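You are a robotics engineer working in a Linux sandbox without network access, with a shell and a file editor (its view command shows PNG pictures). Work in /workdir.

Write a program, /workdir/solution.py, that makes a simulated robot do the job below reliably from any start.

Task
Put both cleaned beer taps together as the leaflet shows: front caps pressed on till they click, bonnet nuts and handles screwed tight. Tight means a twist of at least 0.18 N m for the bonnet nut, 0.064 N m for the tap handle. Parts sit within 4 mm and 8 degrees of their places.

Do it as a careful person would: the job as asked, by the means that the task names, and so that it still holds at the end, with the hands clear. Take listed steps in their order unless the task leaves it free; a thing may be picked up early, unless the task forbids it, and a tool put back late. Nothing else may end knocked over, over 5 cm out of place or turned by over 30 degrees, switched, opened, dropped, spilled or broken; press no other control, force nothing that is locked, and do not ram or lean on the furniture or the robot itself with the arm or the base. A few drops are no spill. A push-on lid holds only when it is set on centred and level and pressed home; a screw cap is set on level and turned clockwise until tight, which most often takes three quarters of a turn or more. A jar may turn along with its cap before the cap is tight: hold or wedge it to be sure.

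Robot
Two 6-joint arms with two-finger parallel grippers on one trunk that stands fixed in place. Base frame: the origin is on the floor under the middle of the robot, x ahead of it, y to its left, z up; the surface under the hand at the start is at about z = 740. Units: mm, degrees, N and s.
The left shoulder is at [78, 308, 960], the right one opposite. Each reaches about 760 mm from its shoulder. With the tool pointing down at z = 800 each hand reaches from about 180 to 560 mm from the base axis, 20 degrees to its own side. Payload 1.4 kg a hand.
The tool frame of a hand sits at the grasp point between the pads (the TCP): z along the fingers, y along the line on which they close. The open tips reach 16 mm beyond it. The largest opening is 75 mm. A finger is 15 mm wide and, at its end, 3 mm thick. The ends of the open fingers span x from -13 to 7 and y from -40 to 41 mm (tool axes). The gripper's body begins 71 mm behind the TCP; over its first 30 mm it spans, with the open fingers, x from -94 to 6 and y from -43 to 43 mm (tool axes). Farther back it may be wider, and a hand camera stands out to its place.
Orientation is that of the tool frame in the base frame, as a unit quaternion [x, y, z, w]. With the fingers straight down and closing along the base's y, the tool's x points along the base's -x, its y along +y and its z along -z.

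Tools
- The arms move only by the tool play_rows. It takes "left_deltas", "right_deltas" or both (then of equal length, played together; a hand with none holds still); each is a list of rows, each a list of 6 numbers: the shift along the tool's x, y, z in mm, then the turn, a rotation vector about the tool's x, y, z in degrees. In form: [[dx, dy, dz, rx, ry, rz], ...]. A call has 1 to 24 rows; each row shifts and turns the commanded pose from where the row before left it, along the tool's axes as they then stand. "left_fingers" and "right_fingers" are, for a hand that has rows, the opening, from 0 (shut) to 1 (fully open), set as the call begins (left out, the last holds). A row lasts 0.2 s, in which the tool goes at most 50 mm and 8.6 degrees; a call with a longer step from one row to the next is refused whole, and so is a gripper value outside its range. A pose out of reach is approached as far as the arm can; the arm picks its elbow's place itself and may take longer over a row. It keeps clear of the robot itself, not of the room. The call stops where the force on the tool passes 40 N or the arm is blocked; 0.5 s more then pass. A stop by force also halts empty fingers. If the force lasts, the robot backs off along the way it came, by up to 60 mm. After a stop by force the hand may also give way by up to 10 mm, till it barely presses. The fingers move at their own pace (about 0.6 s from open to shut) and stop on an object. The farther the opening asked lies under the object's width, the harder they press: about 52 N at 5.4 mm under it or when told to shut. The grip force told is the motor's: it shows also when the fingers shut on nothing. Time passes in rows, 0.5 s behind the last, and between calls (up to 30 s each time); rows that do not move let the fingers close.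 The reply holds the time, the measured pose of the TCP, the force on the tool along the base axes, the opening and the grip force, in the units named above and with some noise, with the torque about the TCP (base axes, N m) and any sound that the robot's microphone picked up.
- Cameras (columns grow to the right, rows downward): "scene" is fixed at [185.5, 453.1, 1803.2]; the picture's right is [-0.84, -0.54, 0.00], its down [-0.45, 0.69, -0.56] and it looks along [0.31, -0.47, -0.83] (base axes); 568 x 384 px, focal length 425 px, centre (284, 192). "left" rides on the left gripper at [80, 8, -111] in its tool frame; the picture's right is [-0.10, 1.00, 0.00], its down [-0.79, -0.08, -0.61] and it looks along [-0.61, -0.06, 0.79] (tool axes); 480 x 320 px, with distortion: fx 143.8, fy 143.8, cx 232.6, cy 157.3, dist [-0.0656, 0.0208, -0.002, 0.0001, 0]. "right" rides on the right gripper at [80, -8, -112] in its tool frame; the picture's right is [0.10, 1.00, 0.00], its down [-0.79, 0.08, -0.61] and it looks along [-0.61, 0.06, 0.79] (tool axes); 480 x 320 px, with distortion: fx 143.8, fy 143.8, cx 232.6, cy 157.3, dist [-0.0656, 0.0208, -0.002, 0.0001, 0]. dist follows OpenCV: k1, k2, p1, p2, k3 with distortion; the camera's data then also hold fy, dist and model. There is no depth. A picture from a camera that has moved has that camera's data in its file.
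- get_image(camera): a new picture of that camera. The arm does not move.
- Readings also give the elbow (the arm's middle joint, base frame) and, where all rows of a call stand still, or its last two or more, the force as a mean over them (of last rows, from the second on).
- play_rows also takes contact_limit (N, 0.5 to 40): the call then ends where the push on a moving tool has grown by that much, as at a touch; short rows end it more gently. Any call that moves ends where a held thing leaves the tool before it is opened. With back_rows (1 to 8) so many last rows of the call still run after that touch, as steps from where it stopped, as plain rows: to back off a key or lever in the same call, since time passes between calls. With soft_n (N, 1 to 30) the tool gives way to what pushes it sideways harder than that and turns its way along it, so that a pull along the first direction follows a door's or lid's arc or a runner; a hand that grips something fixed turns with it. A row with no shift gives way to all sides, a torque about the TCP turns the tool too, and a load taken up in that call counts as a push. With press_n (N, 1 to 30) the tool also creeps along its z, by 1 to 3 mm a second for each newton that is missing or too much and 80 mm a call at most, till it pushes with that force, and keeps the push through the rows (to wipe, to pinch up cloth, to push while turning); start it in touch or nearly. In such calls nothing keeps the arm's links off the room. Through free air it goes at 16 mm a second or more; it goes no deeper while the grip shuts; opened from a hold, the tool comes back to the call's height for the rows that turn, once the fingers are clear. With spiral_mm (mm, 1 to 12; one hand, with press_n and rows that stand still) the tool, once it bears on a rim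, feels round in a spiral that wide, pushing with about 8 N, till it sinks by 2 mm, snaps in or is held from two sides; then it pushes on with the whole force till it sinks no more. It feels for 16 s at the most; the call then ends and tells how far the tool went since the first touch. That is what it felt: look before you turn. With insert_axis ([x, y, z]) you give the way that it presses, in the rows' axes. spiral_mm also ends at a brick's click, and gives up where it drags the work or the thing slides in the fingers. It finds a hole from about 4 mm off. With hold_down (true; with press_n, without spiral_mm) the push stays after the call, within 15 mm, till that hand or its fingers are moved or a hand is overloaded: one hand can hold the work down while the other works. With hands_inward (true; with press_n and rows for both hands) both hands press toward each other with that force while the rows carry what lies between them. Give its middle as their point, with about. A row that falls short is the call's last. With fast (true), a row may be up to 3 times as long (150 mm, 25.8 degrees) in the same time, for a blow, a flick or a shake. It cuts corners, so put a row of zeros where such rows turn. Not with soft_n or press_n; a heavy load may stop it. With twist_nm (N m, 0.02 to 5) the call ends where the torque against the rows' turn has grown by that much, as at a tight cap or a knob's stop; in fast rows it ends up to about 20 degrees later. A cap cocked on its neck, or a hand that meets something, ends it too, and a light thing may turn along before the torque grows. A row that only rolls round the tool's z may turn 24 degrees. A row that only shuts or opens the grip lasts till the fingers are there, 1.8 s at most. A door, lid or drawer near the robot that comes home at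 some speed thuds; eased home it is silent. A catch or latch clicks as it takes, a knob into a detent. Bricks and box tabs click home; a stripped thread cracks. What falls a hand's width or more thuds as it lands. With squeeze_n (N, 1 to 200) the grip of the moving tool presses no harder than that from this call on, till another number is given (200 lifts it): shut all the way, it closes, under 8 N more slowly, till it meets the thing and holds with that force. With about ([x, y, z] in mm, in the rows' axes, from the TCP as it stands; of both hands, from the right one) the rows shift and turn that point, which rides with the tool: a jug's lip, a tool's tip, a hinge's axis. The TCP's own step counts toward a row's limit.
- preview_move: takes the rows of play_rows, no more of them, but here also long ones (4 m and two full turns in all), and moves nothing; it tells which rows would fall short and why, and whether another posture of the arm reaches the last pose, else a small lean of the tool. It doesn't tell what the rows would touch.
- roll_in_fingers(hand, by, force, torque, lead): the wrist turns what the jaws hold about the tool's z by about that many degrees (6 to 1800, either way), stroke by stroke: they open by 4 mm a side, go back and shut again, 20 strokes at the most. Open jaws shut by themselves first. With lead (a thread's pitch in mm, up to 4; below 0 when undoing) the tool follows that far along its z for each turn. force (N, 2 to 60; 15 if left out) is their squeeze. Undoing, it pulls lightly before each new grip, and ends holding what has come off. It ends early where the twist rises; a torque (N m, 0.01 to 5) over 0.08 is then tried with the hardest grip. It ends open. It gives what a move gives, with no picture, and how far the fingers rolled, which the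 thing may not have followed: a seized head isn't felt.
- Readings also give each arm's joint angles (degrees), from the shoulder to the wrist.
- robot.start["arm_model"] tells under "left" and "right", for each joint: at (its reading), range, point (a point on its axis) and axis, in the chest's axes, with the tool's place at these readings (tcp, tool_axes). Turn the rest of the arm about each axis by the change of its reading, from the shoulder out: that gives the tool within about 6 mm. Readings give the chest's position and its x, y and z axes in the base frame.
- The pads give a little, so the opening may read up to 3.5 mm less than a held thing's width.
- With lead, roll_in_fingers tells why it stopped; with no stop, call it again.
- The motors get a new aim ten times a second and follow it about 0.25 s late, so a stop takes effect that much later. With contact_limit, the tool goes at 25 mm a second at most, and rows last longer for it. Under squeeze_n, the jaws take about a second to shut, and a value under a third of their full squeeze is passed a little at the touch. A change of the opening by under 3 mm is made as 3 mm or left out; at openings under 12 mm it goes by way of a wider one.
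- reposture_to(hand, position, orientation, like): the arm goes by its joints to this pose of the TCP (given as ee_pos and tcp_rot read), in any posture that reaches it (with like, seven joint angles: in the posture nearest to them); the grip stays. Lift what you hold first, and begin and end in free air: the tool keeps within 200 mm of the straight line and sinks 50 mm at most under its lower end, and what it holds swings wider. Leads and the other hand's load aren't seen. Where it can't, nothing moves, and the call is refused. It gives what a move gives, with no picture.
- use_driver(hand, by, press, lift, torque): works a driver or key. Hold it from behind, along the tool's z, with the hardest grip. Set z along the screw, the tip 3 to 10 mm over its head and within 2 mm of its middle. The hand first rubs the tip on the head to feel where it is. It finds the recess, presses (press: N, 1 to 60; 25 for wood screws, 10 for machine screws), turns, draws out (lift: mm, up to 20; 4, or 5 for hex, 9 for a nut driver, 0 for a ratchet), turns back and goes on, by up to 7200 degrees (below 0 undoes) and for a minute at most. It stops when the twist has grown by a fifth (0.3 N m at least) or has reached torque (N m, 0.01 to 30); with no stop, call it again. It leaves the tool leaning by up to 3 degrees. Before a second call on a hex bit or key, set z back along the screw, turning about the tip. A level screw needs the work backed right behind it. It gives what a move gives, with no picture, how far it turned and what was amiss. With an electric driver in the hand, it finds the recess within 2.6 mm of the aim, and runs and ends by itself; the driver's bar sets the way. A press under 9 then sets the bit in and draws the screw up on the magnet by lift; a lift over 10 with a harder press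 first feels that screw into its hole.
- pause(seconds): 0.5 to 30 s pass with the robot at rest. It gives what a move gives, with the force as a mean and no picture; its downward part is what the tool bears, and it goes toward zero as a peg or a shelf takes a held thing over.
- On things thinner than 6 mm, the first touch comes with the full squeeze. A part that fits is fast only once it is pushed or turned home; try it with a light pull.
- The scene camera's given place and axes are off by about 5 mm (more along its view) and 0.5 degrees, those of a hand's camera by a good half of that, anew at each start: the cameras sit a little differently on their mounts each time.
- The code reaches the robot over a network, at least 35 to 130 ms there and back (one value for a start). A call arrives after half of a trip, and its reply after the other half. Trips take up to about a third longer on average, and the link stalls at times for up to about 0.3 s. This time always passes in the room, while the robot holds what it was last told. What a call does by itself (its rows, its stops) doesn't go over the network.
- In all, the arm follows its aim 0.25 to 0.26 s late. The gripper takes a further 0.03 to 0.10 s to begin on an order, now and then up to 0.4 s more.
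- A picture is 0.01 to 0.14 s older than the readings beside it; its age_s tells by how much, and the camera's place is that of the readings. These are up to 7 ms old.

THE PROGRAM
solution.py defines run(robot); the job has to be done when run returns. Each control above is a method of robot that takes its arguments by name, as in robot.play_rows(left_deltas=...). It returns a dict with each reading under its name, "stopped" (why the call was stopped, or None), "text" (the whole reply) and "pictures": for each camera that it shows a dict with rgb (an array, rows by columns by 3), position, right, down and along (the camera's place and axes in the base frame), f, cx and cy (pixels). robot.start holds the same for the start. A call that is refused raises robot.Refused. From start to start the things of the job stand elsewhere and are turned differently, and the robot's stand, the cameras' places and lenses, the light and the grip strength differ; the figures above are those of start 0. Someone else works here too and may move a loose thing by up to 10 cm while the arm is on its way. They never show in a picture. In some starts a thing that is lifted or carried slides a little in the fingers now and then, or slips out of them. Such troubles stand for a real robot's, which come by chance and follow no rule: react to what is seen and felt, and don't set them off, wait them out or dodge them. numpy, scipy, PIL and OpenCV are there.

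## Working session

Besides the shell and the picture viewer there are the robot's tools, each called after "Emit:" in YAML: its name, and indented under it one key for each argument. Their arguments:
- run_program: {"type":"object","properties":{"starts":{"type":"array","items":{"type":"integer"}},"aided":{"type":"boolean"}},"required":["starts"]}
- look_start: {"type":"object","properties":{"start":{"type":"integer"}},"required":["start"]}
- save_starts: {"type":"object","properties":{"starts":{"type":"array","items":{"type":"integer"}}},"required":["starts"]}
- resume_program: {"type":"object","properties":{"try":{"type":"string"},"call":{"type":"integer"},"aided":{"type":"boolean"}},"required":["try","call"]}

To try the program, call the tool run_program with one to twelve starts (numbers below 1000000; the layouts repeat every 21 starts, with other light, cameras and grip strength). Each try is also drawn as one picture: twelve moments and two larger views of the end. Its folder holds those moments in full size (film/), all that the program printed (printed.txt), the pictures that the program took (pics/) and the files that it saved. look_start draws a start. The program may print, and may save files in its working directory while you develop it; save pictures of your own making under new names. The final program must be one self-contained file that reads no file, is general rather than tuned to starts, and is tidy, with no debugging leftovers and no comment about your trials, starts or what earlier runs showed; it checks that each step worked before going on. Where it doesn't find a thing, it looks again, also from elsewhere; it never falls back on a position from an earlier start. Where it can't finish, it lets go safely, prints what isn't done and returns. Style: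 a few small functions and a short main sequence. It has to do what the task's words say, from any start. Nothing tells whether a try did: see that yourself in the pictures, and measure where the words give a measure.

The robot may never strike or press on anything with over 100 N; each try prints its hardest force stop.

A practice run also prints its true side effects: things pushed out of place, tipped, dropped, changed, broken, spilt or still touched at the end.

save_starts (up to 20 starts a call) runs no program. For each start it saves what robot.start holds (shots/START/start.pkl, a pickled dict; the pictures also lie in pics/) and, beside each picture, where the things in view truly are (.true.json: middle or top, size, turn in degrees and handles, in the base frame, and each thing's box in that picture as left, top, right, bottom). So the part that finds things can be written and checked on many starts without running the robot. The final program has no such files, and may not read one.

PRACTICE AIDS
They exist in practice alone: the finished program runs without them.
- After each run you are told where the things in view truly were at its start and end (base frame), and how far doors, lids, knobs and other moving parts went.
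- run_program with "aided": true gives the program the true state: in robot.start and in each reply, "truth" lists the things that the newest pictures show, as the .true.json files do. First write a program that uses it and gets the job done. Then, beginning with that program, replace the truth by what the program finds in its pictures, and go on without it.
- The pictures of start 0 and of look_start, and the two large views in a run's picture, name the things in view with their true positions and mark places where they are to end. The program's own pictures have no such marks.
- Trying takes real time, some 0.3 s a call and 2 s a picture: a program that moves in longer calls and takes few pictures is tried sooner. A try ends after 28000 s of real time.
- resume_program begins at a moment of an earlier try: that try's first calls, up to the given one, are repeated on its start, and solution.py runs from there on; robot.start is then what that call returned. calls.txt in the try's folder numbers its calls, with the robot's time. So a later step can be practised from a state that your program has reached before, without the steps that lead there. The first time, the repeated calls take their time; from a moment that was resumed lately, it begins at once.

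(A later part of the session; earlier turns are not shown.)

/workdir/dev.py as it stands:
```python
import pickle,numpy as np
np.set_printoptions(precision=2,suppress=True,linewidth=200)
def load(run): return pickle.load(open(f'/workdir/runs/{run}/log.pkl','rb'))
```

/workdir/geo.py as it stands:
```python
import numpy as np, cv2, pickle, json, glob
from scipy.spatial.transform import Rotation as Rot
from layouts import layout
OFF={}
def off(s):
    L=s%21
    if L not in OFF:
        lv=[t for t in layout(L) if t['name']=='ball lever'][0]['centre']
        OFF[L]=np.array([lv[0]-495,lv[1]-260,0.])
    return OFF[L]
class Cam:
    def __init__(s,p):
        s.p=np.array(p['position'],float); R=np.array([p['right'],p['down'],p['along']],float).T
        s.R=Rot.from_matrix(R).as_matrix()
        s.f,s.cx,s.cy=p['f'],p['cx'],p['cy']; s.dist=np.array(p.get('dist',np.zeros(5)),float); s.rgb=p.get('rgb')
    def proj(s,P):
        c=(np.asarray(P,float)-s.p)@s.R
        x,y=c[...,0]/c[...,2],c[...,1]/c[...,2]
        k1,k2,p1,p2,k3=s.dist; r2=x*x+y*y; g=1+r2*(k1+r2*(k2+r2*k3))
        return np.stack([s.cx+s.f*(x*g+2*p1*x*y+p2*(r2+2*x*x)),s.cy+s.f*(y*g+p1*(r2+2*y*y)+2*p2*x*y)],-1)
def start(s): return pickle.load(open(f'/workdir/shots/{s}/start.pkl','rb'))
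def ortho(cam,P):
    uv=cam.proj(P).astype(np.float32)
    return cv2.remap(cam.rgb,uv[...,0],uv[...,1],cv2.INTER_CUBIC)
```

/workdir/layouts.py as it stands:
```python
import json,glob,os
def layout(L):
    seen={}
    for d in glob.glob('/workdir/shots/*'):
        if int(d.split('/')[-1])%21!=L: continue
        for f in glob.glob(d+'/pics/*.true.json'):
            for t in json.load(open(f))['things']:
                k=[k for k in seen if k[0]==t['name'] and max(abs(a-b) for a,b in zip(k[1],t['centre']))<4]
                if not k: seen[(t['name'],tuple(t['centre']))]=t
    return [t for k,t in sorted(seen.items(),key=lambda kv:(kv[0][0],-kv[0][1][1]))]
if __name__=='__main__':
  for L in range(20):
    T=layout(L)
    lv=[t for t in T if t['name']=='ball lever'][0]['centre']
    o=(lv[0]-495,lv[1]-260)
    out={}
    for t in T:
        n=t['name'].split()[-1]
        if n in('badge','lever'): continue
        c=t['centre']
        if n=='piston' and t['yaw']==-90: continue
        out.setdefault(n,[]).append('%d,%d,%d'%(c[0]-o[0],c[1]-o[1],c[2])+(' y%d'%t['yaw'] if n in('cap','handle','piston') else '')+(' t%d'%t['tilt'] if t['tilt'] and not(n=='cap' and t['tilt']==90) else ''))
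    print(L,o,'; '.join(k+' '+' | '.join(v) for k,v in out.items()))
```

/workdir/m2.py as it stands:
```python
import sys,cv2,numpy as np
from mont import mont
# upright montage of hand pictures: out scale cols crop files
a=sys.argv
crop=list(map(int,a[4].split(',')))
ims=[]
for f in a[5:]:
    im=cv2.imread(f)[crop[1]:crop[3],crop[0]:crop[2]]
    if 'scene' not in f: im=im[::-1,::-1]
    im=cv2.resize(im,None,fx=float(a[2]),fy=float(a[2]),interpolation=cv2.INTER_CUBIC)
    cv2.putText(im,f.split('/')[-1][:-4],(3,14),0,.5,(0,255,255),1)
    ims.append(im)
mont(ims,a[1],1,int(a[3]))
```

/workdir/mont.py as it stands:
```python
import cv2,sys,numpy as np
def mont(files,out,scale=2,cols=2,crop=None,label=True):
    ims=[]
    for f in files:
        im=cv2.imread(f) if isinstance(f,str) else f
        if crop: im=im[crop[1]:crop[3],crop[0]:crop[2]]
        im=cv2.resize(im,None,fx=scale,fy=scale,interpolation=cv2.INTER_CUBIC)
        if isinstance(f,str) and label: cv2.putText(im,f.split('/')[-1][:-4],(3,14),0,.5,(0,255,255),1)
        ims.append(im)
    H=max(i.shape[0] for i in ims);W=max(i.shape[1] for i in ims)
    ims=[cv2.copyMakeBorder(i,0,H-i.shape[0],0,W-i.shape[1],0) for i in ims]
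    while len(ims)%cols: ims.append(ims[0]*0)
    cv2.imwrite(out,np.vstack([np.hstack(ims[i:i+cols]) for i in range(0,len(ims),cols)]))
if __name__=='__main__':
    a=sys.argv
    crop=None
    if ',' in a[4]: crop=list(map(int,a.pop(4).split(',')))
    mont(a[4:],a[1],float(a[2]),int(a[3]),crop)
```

View /workdir/start0/pics/000_scene.png

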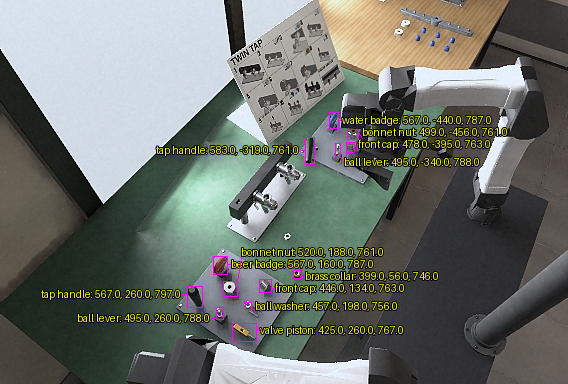

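```bash
cd /workdir; ls runs; ls pics | head -100; ls runs/008_start3/pics | wc -l; cat body.py; cat leaf.py; cat fit0.py fit1.py
```

```text
002_start1
003_start10
005_start17
005_start3
006_start3
007_start17
007_start3
008_start10
008_start17
008_start3
008_start9
a.png
m0.png
m12.png
m16.png
m4.png
m8.png
198
import pickle,time
def tool(yaw=0, pitch=0, roll=0):
    return Rot.from_euler('ZYX', [yaw, -pitch, roll], degrees=True).as_matrix() @ np.diag([-1., 1, -1])
LOG=[]
class Arm:
    def __init__(s, robot, h):
        s.robot, s.h = robot, h
        s.K=Kin(robot.start,h); s.q=joints(robot.start,h)
        s.p, s.R = s.K.fk(s.q)
    def rows(s,p,R,n=1):
        rv = Rot.from_matrix(s.R.T @ R).as_rotvec()
        n = int(max(n, np.ceil(np.linalg.norm(p - s.p) / 45), np.ceil(np.degrees(np.linalg.norm(rv)) / 8.5)))
        rows = [list((s.R @ rot(rv * i / n)).T @ (p - s.p) / n) + list(np.degrees(rv) / n) for i in range(n)]
        s.p,s.R=p,R
        return rows
    def path(s,Q): return sum([s.rows(*s.K.fk(q)) for q in Q],[])
def run(robot):
    A=[Arm(robot,h) for h in('left','right')]
    rng=np.random.default_rng(int(abs(A[0].q[0]*100)))
    def play(Qs,tag):
        rows=[a.path(Q) for a,Q in zip(A,Qs)];n=max(map(len,rows));rows=[r+[[0]*6]*(n-len(r)) for r in rows]
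        r=robot.play_rows(left_deltas=rows[0],right_deltas=rows[1])
        for a,Q in zip(A,Qs):
            LOG.append((a.h,tag,a.q.copy(),np.array(Q),joints(r,a.h),r[a.h+'_ee_pos'],r['time_s']));a.q=joints(r,a.h)
    band=np.array([.3,1.4,1.,1.1,.7,.7])
    t=time.time()
    for p,pit in(([530.,150,930],35),([380.,300,900],30)):
        Q0=[a.K.ik(np.array(p)*[1,sg,1],tool(-sg*18*(p[1]<200),pit),a.q)[0] for a,sg in zip(A,(1,-1))]
        play([[q] for q in Q0],'big')
        for mode in (1,2,'dither'):
          for i in range(40 if mode!='dither' else 20):
            Qs=[]
            for a,q0 in zip(A,Q0):
                if mode=='dither':
                    g=q0+rng.uniform(-.7,.7,6)
                    Qs.append([g+(band*k+0)*(-1)**j*np.array([2,1,-1,1,1,1]) for j,k in enumerate(np.linspace(1.8,.6,9))]+[g])
                    continue
                sg=np.where(rng.normal(0,.7,6)+q0-a.q>0,1,-1)
                amp=(band*rng.uniform(.6,1.6,6)+rng.uniform(0,.8,6))*sg*(rng.random(6)<.8)
                Qs.append([a.q+amp]*mode+[a.q+sg*np.maximum(abs(amp)-band,0)*.7])
            play(Qs,mode)
    print(time.time()-t)
    pickle.dump((LOG,robot.start),open('log.pkl','wb'))
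import cv2,numpy as np
def w(s,pts):
    im=cv2.imread(f'shots/{s}/pics/000_scene.png')
    H=cv2.getPerspectiveTransform(np.float32(pts)/1.6,np.float32([[0,0],[1200,0],[1200,900],[0,900]]))
    return cv2.warpPerspective(im,H,(1200,900),flags=cv2.INTER_LANCZOS4)
a=w(3,[[1518-909,797-614],[1812-909,882-614],[1661-909,1172-614],[1420-909,1000-614]])
b=w(8,[[668,204],[945,310],[790,625],[556,400]])
cv2.imwrite('pics/a.png',np.vstack([a,b]))
from geo import *
from scipy.optimize import least_squares
from scipy.ndimage import map_coordinates
import itertools
# boxes: (x0,x1,y0,y1,z0,z1) in layout-0 frame
def boxes(g):
    return [np.array(b) for b in [
      (g['tx0'],g['tx1'],g['ty0'],g['ty1'],740,750),
      (g['tx0'],g['tx1'],g['ty0']-600,g['ty1']-600,740,750),
      (g['px0'],g['px1'],g['fy']-g['pw'],g['fy']+g['pw'],740,746),
      (g['bx0'],g['bx1'],g['fy']-g['bw'],g['fy']+g['bw'],g['bz0'],g['bz1'])]]
G=dict(tx0=385,tx1=605,ty0=100,ty1=290,px0=545,px1=645,fy=-105,pw=135,bx0=597,bx1=627,bw=135,bz0=805,bz1=855)
def box_edges(b):
    E=[]
    for ax in range(3):
        u,v=[a for a in range(3) if a!=ax]
        for i,j in itertools.product((0,1),(0,1)):
            A=np.zeros(3);A[u]=b[2*u+i];A[v]=b[2*v+j];B=A.copy();A[ax]=b[2*ax];B[ax]=b[2*ax+1]
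            n1=np.zeros(3);n1[u]=2*i-1;n2=np.zeros(3);n2[v]=2*j-1
            E.append((A,B,n1,n2))
    return E
def draw(cam,g,o,sc=3,extra=[]):
    im=cv2.resize(cam.rgb[...,::-1],None,fx=sc,fy=sc,interpolation=cv2.INTER_CUBIC)
    L=[]
    for b in boxes(g):
        for A,B,n1,n2 in box_edges(b):
            A=A+o;B=B+o
            if (cam.p-A)@n1>0 or (cam.p-A)@n2>0: L.append(A+(B-A)*np.linspace(0,1,40)[:,None])
    for P in L+[e+o for e in extra]:
        c=(P-cam.p)@cam.R; ok=(c[:,2]>0)&(np.hypot(c[:,0],c[:,1])<2.3*c[:,2])
        for u in (cam.proj(P[ok])+.5)*sc-.5: cv2.circle(im,tuple(int(round(a*8)) for a in u),4,(0,0,255),-1,cv2.LINE_AA,3)
    return im
if __name__=='__main__':
    from mont import mont
    D=pickle.load(open('runs/005_start3/log.pkl','rb'))
    ims=[draw(Cam(D['log'][i]['pic']),G,D['o'],2)[:440] for i in (3,9,20,25,26,31)]
    mont(ims,'pics/a.png',1,2)
from fit0 import *
from scipy.sparse import lil_matrix
import copy
def chans(rgb):
    f=rgb.astype(np.float32)
    s=f.sum(2)+30
    green=(2*f[...,1]-f[...,0]-f[...,2])/s
    return f,green
def hit_box(o,P,b):
    d=P-o
    with np.errstate(all='ignore'):
        t0=(b[0::2]-o)/d;t1=(b[1::2]-o)/d
    lo=np.minimum(t0,t1).max(1);hi=np.maximum(t0,t1).min(1)
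    return (lo<hi)&(lo<.995)&(hi>0)
OCC=[np.array(b,float) for b in [(515,597,-66,-24,775,858),(515,597,-186,-144,775,858),(598,626,-28,2,746,805),(598,626,-212,-182,746,805),(562,572,133,187,750,825),(562,572,-467,-413,750,825)]]
def samples(cam,g,o,hand):
    B=boxes(g);S=[]
    for bi,b in enumerate(B):
        for ei,(A,Bb,n1,n2) in enumerate(box_edges(b)):
            v1=(cam.p-o-A)@n1>0;v2=(cam.p-o-A)@n2>0
            if not(v1 or v2): continue
            sil=v1!=v2
            if not sil and bi<3: continue
            L=np.linalg.norm(Bb-A)
            if L<15: continue
            t=np.linspace(4/L,1-4/L,int(L/5))
            P=A+(Bb-A)*t[:,None]
            c=(P+o-cam.p)@cam.R
            ok=(c[:,2]>20)&(np.hypot(c[:,0],c[:,1])<2.2*c[:,2])
            for bj,bb in enumerate(B):
                if bj!=bi: ok&=~hit_box(cam.p-o,P,bb+np.array([-3,3]*3))
            for bb in OCC: ok&=~hit_box(cam.p-o,P,bb)
            if not ok.any(): continue
            P=P[ok];t=t[ok]
            u=cam.proj(P+o);d=cam.proj(P+o+(Bb-A)/L)-u;d/=np.linalg.norm(d,axis=1)[:,None]
            n=np.stack([d[:,1],-d[:,0]],1)
            n*=np.sign(((cam.proj(P+o+(n1+n2)*.5)-u)*n).sum(1))[:,None]
            H,W=cam.rgb.shape[:2]
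            ok=(u[:,0]>4)&(u[:,0]<W-5)&(u[:,1]>4)&(u[:,1]<H-5)
            if hand: ok&=~((u[:,1]>135)&(u[:,0]>115)&(u[:,0]<360)&((u[:,1]>200)|(u[:,0]<205)|(u[:,0]>262)))
            for i in np.where(ok)[0]: S.append((bi,ei,t[i],sil,*u[i],*n[i]))
    return np.array(S).reshape(-1,8)
def measure(cam,S,rng,fine):
    f,green=chans(cam.rgb)
    u=S[:,4:6];n=S[:,6:8];tg=n[:,::-1]*[1,-1]
    s=np.arange(-rng-2,rng+2.01,.5)
    X=u[:,None,None]+s[None,:,None,None]*n[:,None,None]+np.array([-1,0,1])[None,None,:,None]*tg[:,None,None]
    X=X.reshape(len(u),-1,2).astype(np.float32)
    pr=lambda im:cv2.remap(im,X[...,0],X[...,1],cv2.INTER_CUBIC,borderMode=cv2.BORDER_REPLICATE).reshape(len(u),len(s),3,-1).mean(2)
    from scipy.ndimage import gaussian_filter1d as gf
    sg=1.2 if fine else 2.5
    C=pr(f);dC=gf(C,sg,axis=1,order=1)*2
    dg=gf(pr(green)[...,0],sg,axis=1,order=1)*2
    mag=np.linalg.norm(dC,axis=2)/1.7
    if fine:
        ch=2*dC[...,1]-dC[...,0]-dC[...,2]
        R=np.where(S[:,:1]<2,ch/6,np.where(S[:,:1]==2,mag/10,mag/6))
    else:
        R=np.where(S[:,:1]<3,dg/.03,np.where(S[:,3:4]>0,dC.mean(2)/(C.mean(2)+20)/.1,0))
    R=R[:,3:-3];s=s[3:-3]
    k=np.argmax(R*np.exp(-(s/rng/1.5)**2),1).clip(1,len(s)-2);i=np.arange(len(k))
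    a,b,c=R[i,k-1],R[i,k],R[i,k+1]
    ok=(b>=a)&(b>=c)&(b>.3)
    d=s[k]+.25*(a-c)/np.minimum(a-2*b+c,-1e-9)*ok
    return u+n*d[:,None],np.clip(b,0,1)*ok
def pts(S,g):
    E=np.array([[np.r_[e[0],e[1]] for e in box_edges(b)] for b in boxes(g)])
    e=E[S[:,0].astype(int),S[:,1].astype(int)]
    return e[:,:3]+(e[:,3:]-e[:,:3])*S[:,2:3]
def moved(c0,x):
    c=copy.copy(c0);c.p=c0.p+x[:3];c.R=Rot.from_rotvec(np.radians(x[3:])).as_matrix()@c0.R;return c
def fit(c0,g,o,hand,x=None,sched=((16,0),(12,0),(8,0),(5,0),(3,0),(2,1),(1.5,1))):
    x=np.zeros(6) if x is None else x
    pri=np.array([10,10,10,3,3,3]) if hand else np.array([6,6,6,.5,.5,.5])
    for rng,fine in sched:
        c=moved(c0,x);S=samples(c,g,o,hand)
        if len(S)<10: return x,None
        m,w=measure(c,S,rng,fine);P=pts(S,g)+o
        res=lambda x:np.r_[((moved(c0,x).proj(P)-m)*S[:,6:]).sum(1)*w,x/pri*max(.5,rng/4)]
        x=least_squares(res,x,loss='cauchy',f_scale=rng/5,max_nfev=8).x
    r=res(x)[:-6]
    return x,(S,m,w,r)
if __name__=='__main__':
    V=[]
    for s in list(range(20))+list(range(21,41)):
        V.append([Cam(start(s)['pictures']['scene']),off(s),False,None])
    for s in (3,17):
        D=pickle.load(open(f'runs/005_start{s}/log.pkl','rb'))
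        V+=[[Cam(l['pic']),D['o'],True,None] for l in D['log']]
    keys=list(G);g=dict(G)
    for it in range(5):
        M=[]
        for v in V:
            v[3],d=fit(v[0],g,v[1],v[2],v[3],*([((4,0),(2.5,1),(1.5,1))] if it>1 else []))
            M.append(d)
        # Schur step on geometry
        for sel,name in ((False,'scene'),(True,'hand'),(None,'all')):
          Hs=np.zeros((len(keys),)*2);bs=np.zeros(len(keys))
          for v,d in zip(V,M):
            if d is None or (sel is not None and v[2]!=sel): continue
            S,m,w,r=d
            if np.mean((abs(r)<.5)&(w>0))<.5: continue
            f=lambda x,g:((moved(v[0],x).proj(pts(S,g)+v[1])-m)*S[:,6:]).sum(1)
            r0=f(v[3],g);W=w/np.sqrt(1+(r0/(.4 if it>1 else 1))**2)
            Jx=np.array([(f(v[3]+.01*e,g)-r0)/.01 for e in np.eye(6)]).T*W[:,None]
            Jg=np.array([(f(v[3],{**g,k:g[k]+.01})-r0)/.01 for k in keys]).T*W[:,None]
            pri=np.array([10,10,10,3,3,3]) if v[2] else np.array([6,6,6,.5,.5,.5])
            Jx=np.vstack([Jx,np.diag(.3/pri)]);Jg=np.vstack([Jg,np.zeros((6,len(keys)))]);rr=np.r_[r0*W,.3*v[3]/pri]
            Pm=np.linalg.solve(Jx.T@Jx,Jx.T@np.c_[Jg,rr]);A=np.c_[Jg,rr]-Jx@Pm
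            Hs+=A[:,:-1].T@A[:,:-1];bs+=A[:,:-1].T@A[:,-1]
          dg=-np.linalg.solve(Hs+1e-3*np.eye(len(keys)),bs)
          print(it,name,{k:round(float(g[k]+d),1) for k,d in zip(keys,dg)})
        g={k:g[k]+d for k,d in zip(keys,dg)}
    pickle.dump((g,V),open('fit1.pkl','wb'))
    for v,d in list(zip(V,M))[40::3]:
        print(v[3].round(1),None if d is None else (len(d[0]),round(np.mean((abs(d[3])<.5)&(d[2]>0)),2),round(np.median(abs(d[3][d[2]>0])),2)))
```

```bash
cd /workdir; python3 leaf.py; cp pics/a.png pics/leaf.png; ls runs/008_start3/pics | head -120 | grep png | tr '\n' ' '; cat t8.py t12.py; python3 -c "
import pickle
g,V=pickle.load(open('fit1.pkl','rb'));print(g)"
```

```text
000_left.png 000_right.png 000_scene.png 005_left.png 008_left.png 011_left.png 012_left.png 014_left.png 016_left.png 019_left.png 022_left.png 026_left.png 030_left.png 033_left.png 035_left.png 038_left.png 042_left.png 045_left.png 048_left.png 052_left.png 057_left.png 059_left.png 064_left.png 067_left.png 071_left.png 074_left.png 076_left.png 078_left.png 085_left.png 088_left.png 090_left.png 092_left.png 097_left.png 100_left.png 104_left.png 107_left.png 110_left.png 112_left.png 118_left.png 122_left.png 123_left.png 125_left.png 132_left.png 134_left.png 141_left.png 143_left.png 145_left.png 147_left.png 150_left.png 152_left.png 155_left.png 160_right.png 170_right.png 172_right.png 175_right.png 178_right.png 185_right.png 187_right.png 188_right.png 191_right.png from dev import *
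from fit1 import *
g=dict(tx0=380,tx1=610,ty0=100,ty1=300,px0=548,px1=645,fy=-100,pw=137.5,bx0=596,bx1=626,bw=135,bz0=812.5,bz1=866)
import sys
out=[]
for s in map(int,sys.argv[1:]):
    D=load(f'008_start{s}');o=D['notes'][0][2];out=[]
    last={}
    for n in D['notes']:
        if n[1]!='pic': continue
        c=Cam(D['log'][n[0]-1][2]['pictures'][n[2]])
        best=None
        for x0 in (np.zeros(6),last.get(n[2])):
            if x0 is None: continue
            x,d=fit(c,g,o,True,x0)
            q=0 if d is None else np.mean((abs(d[3])<.5)&(d[2]>0))
            if best is None or q>best[0]: best=(q,x,d)
        q,x,d=best
        if q>.5: last[n[2]]=x
        out.append((n[2],n[3],c,x,q))
    pickle.dump((o,out),open(f'cal{s}.pkl','wb'))
from dev import *
sets=pickle.load(open('sets.pkl','rb'))
def solve(rows,keys):
    A=np.vstack([W@np.hstack([F[k][0] for k in keys]) for F,y,W,*_ in rows]);b=np.concatenate([W@y for F,y,W,*_ in rows])
    pri=np.concatenate([rows[0][0][k][1] for k in keys]);w=np.ones(len(b))
    for i in range(8):
        x=np.linalg.solve((A*w[:,None]).T@A+np.diag(1/pri**2),(A*w[:,None]).T@b);r=A@x-b;w=1/(1+(r/2)**2)
    return x,np.median(abs(r))*1.48
B=['off','comp','cam','pos']
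for ex in([],['rot'],['back'],['sgn'],['ln'],['scale'],['scale','ecc'],['back','sgn'],['back','scale','ecc']):
    out=[solve(r,B+ex) for s,h,r in sets]
    print(ex,np.array([o[1] for o in out]))
    if ex in(['back'],['scale'],['sgn']):
        for x,_ in out: print('    ',x[21:],x[18:21])
{'tx0': np.float64(378.436278367807), 'tx1': np.float64(607.6757905184489), 'ty0': np.float64(100.10373822694412), 'ty1': np.float64(298.97717360818655), 'px0': np.float64(546.195636789339), 'px1': np.float64(642.5769164878974), 'fy': np.float64(-100.27844519321903), 'pw': np.float64(137.50974000868268), 'bx0': np.float64(593.7347877239478), 'bx1': np.float64(622.8381659383225), 'bw': np.float64(134.58055561193297), 'bz0': np.float64(813.1880383801322), 'bz1': np.float64(866.2950286707315)}
```

View /workdir/pics/leaf.png

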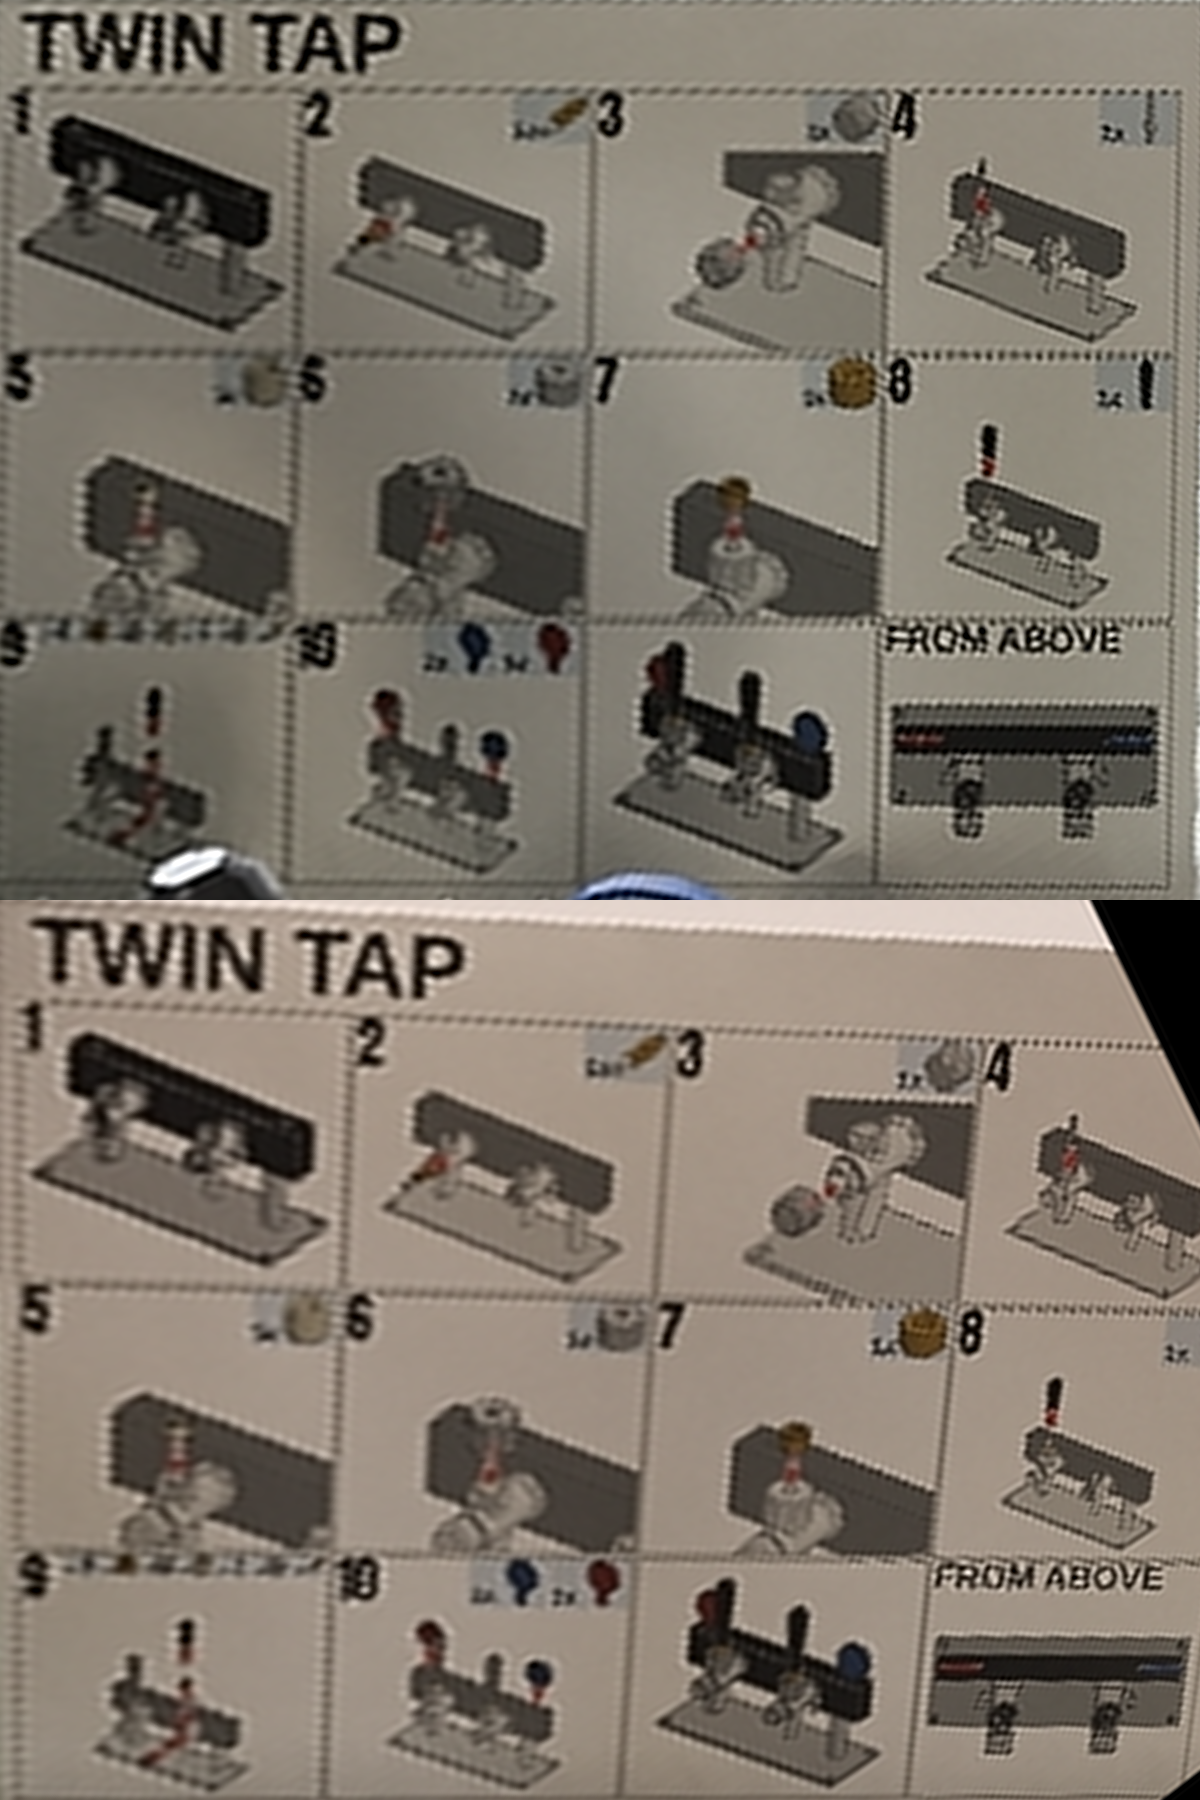

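```bash
cd /workdir; D=runs/008_start3/pics; python3 m2.py pics/a.png 1.5 2 0,0,480,320 $D/008_left.png $D/022_left.png $D/064_left.png $D/092_left.png $D/123_left.png $D/145_left.png
```

```text
(no output)
```

View /workdir/pics/a.png

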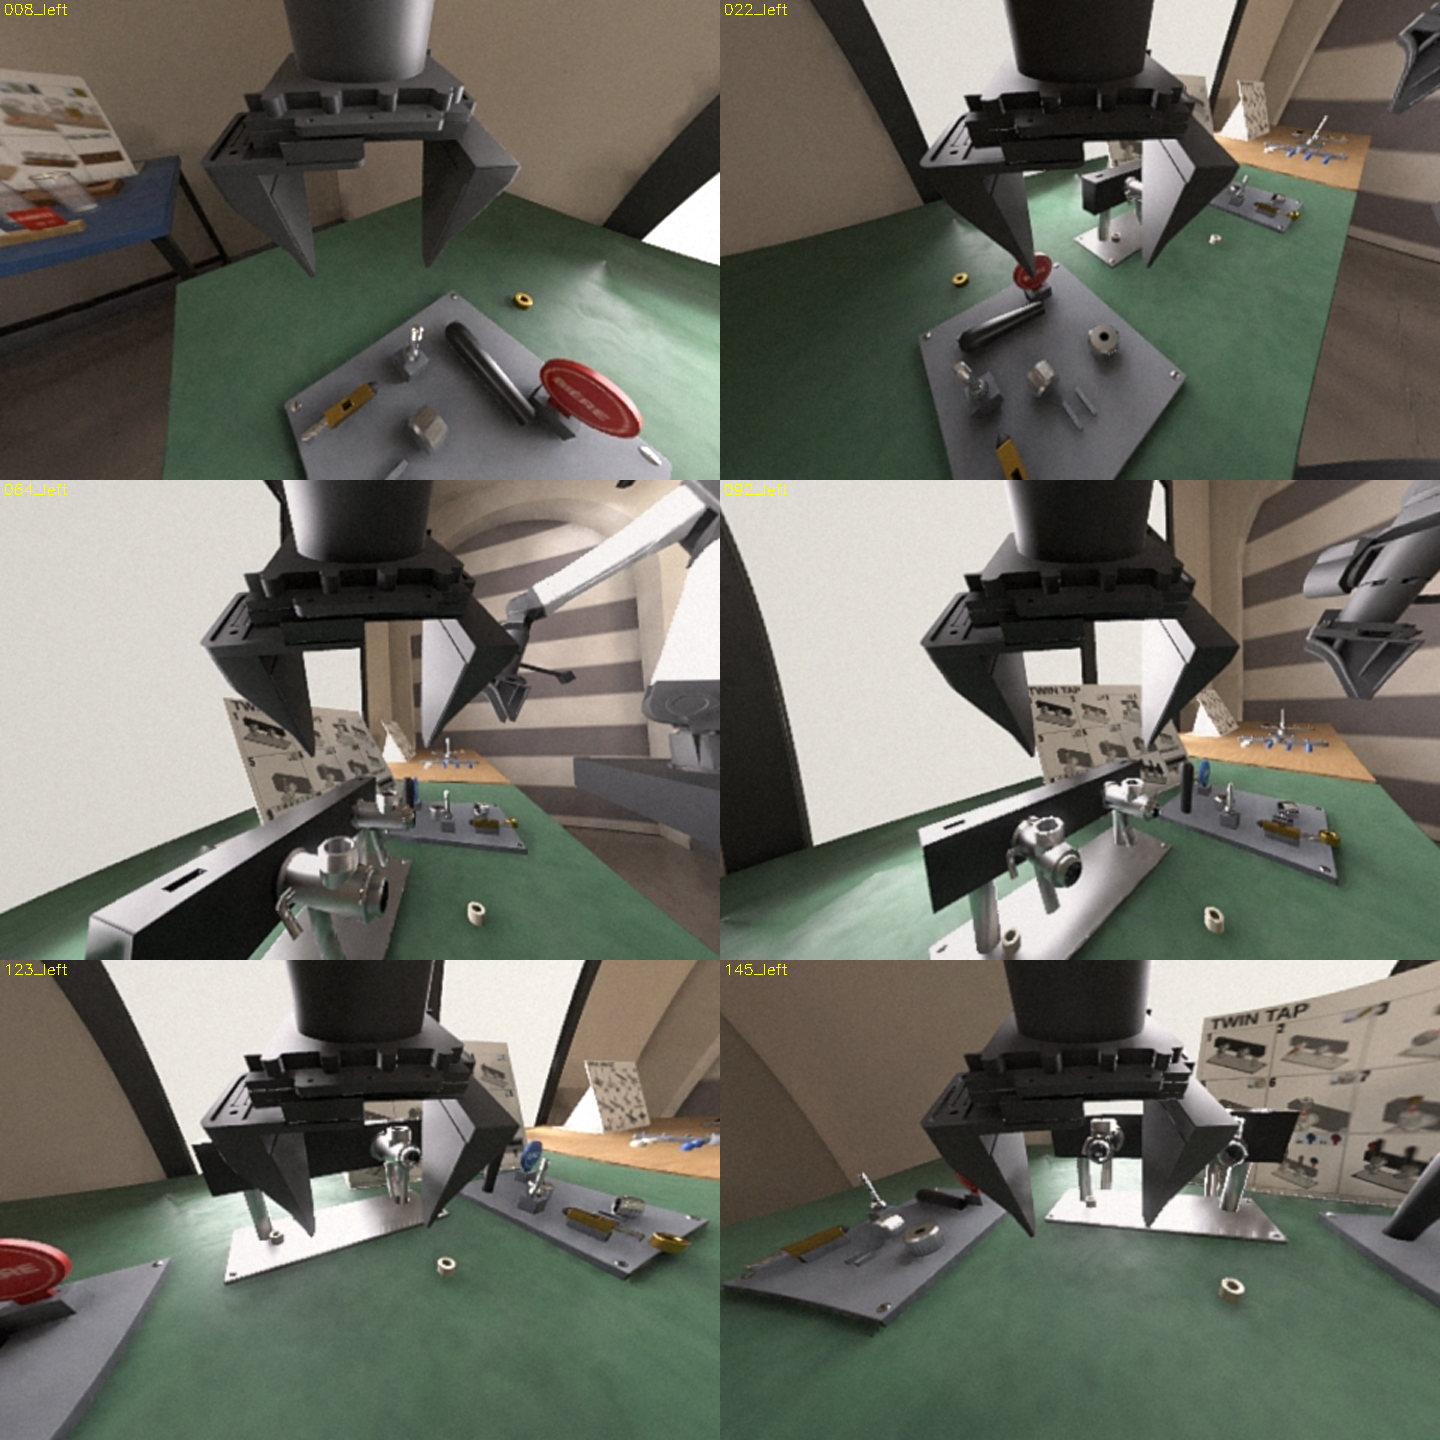

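```bash
cd /workdir; cat > t13.py <<'E'
from geo import *
from mont import mont
np.set_printoptions(precision=2,suppress=True,linewidth=200)
ims=[]
for h in('left','right'):
    G=[];M=[]
    for s in list(range(20))+list(range(21,41)):
        S=start(s);c=Cam(S['pictures'][h]);R=Rot.from_quat(S[h+'_tcp_rot']).as_matrix()
        M.append(np.r_[(c.p-S[h+'_ee_pos'])@R,Rot.from_matrix(R.T@c.R).as_rotvec(degrees=True)])
        g=np.log(c.rgb.astype(np.float32)+10);g=cv2.resize(g,None,fx=3,fy=3,interpolation=cv2.INTER_CUBIC)
        m=np.sqrt((cv2.Sobel(g,-1,1,0)**2+cv2.Sobel(g,-1,0,1)**2).sum(2));G.append(np.minimum(m,1))
    M=np.array(M);print(M.mean(0),M.std(0));print(M[:5])
    ims.append((np.mean(G,0)*255).astype(np.uint8)[130*3:,110*3:370*3][::-1,::-1])
cv2.imwrite('pics/a.png',np.hstack(ims))
E
python3 t13.py
```

```text
[  80.1     7.87 -111.48  -28.43  -31.38   91.76] [0.41 0.39 0.28 0.08 0.07 0.08]
[[  79.69    7.3  -111.14  -28.49  -31.45   91.62]
 [  80.79    7.9  -111.37  -28.37  -31.38   91.89]
 [  80.24    7.39 -111.31  -28.47  -31.43   91.74]
 [  80.36    8.11 -111.54  -28.4   -31.39   91.84]
 [  79.85    7.54 -111.37  -28.48  -31.32   91.71]]
[  80.19   -7.82 -111.46  -30.59  -27.73   81.11] [0.54 0.51 0.15 0.07 0.07 0.06]
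[[  79.62   -8.57 -111.66  -30.6   -27.75   80.95]
 [  80.89   -7.66 -111.46  -30.51  -27.75   81.16]
 [  80.55   -8.15 -111.61  -30.53  -27.76   81.17]
 [  80.08   -7.09 -111.29  -30.57  -27.72   81.13]
 [  79.95   -8.31 -111.17  -30.7   -27.64   81.1 ]]
```

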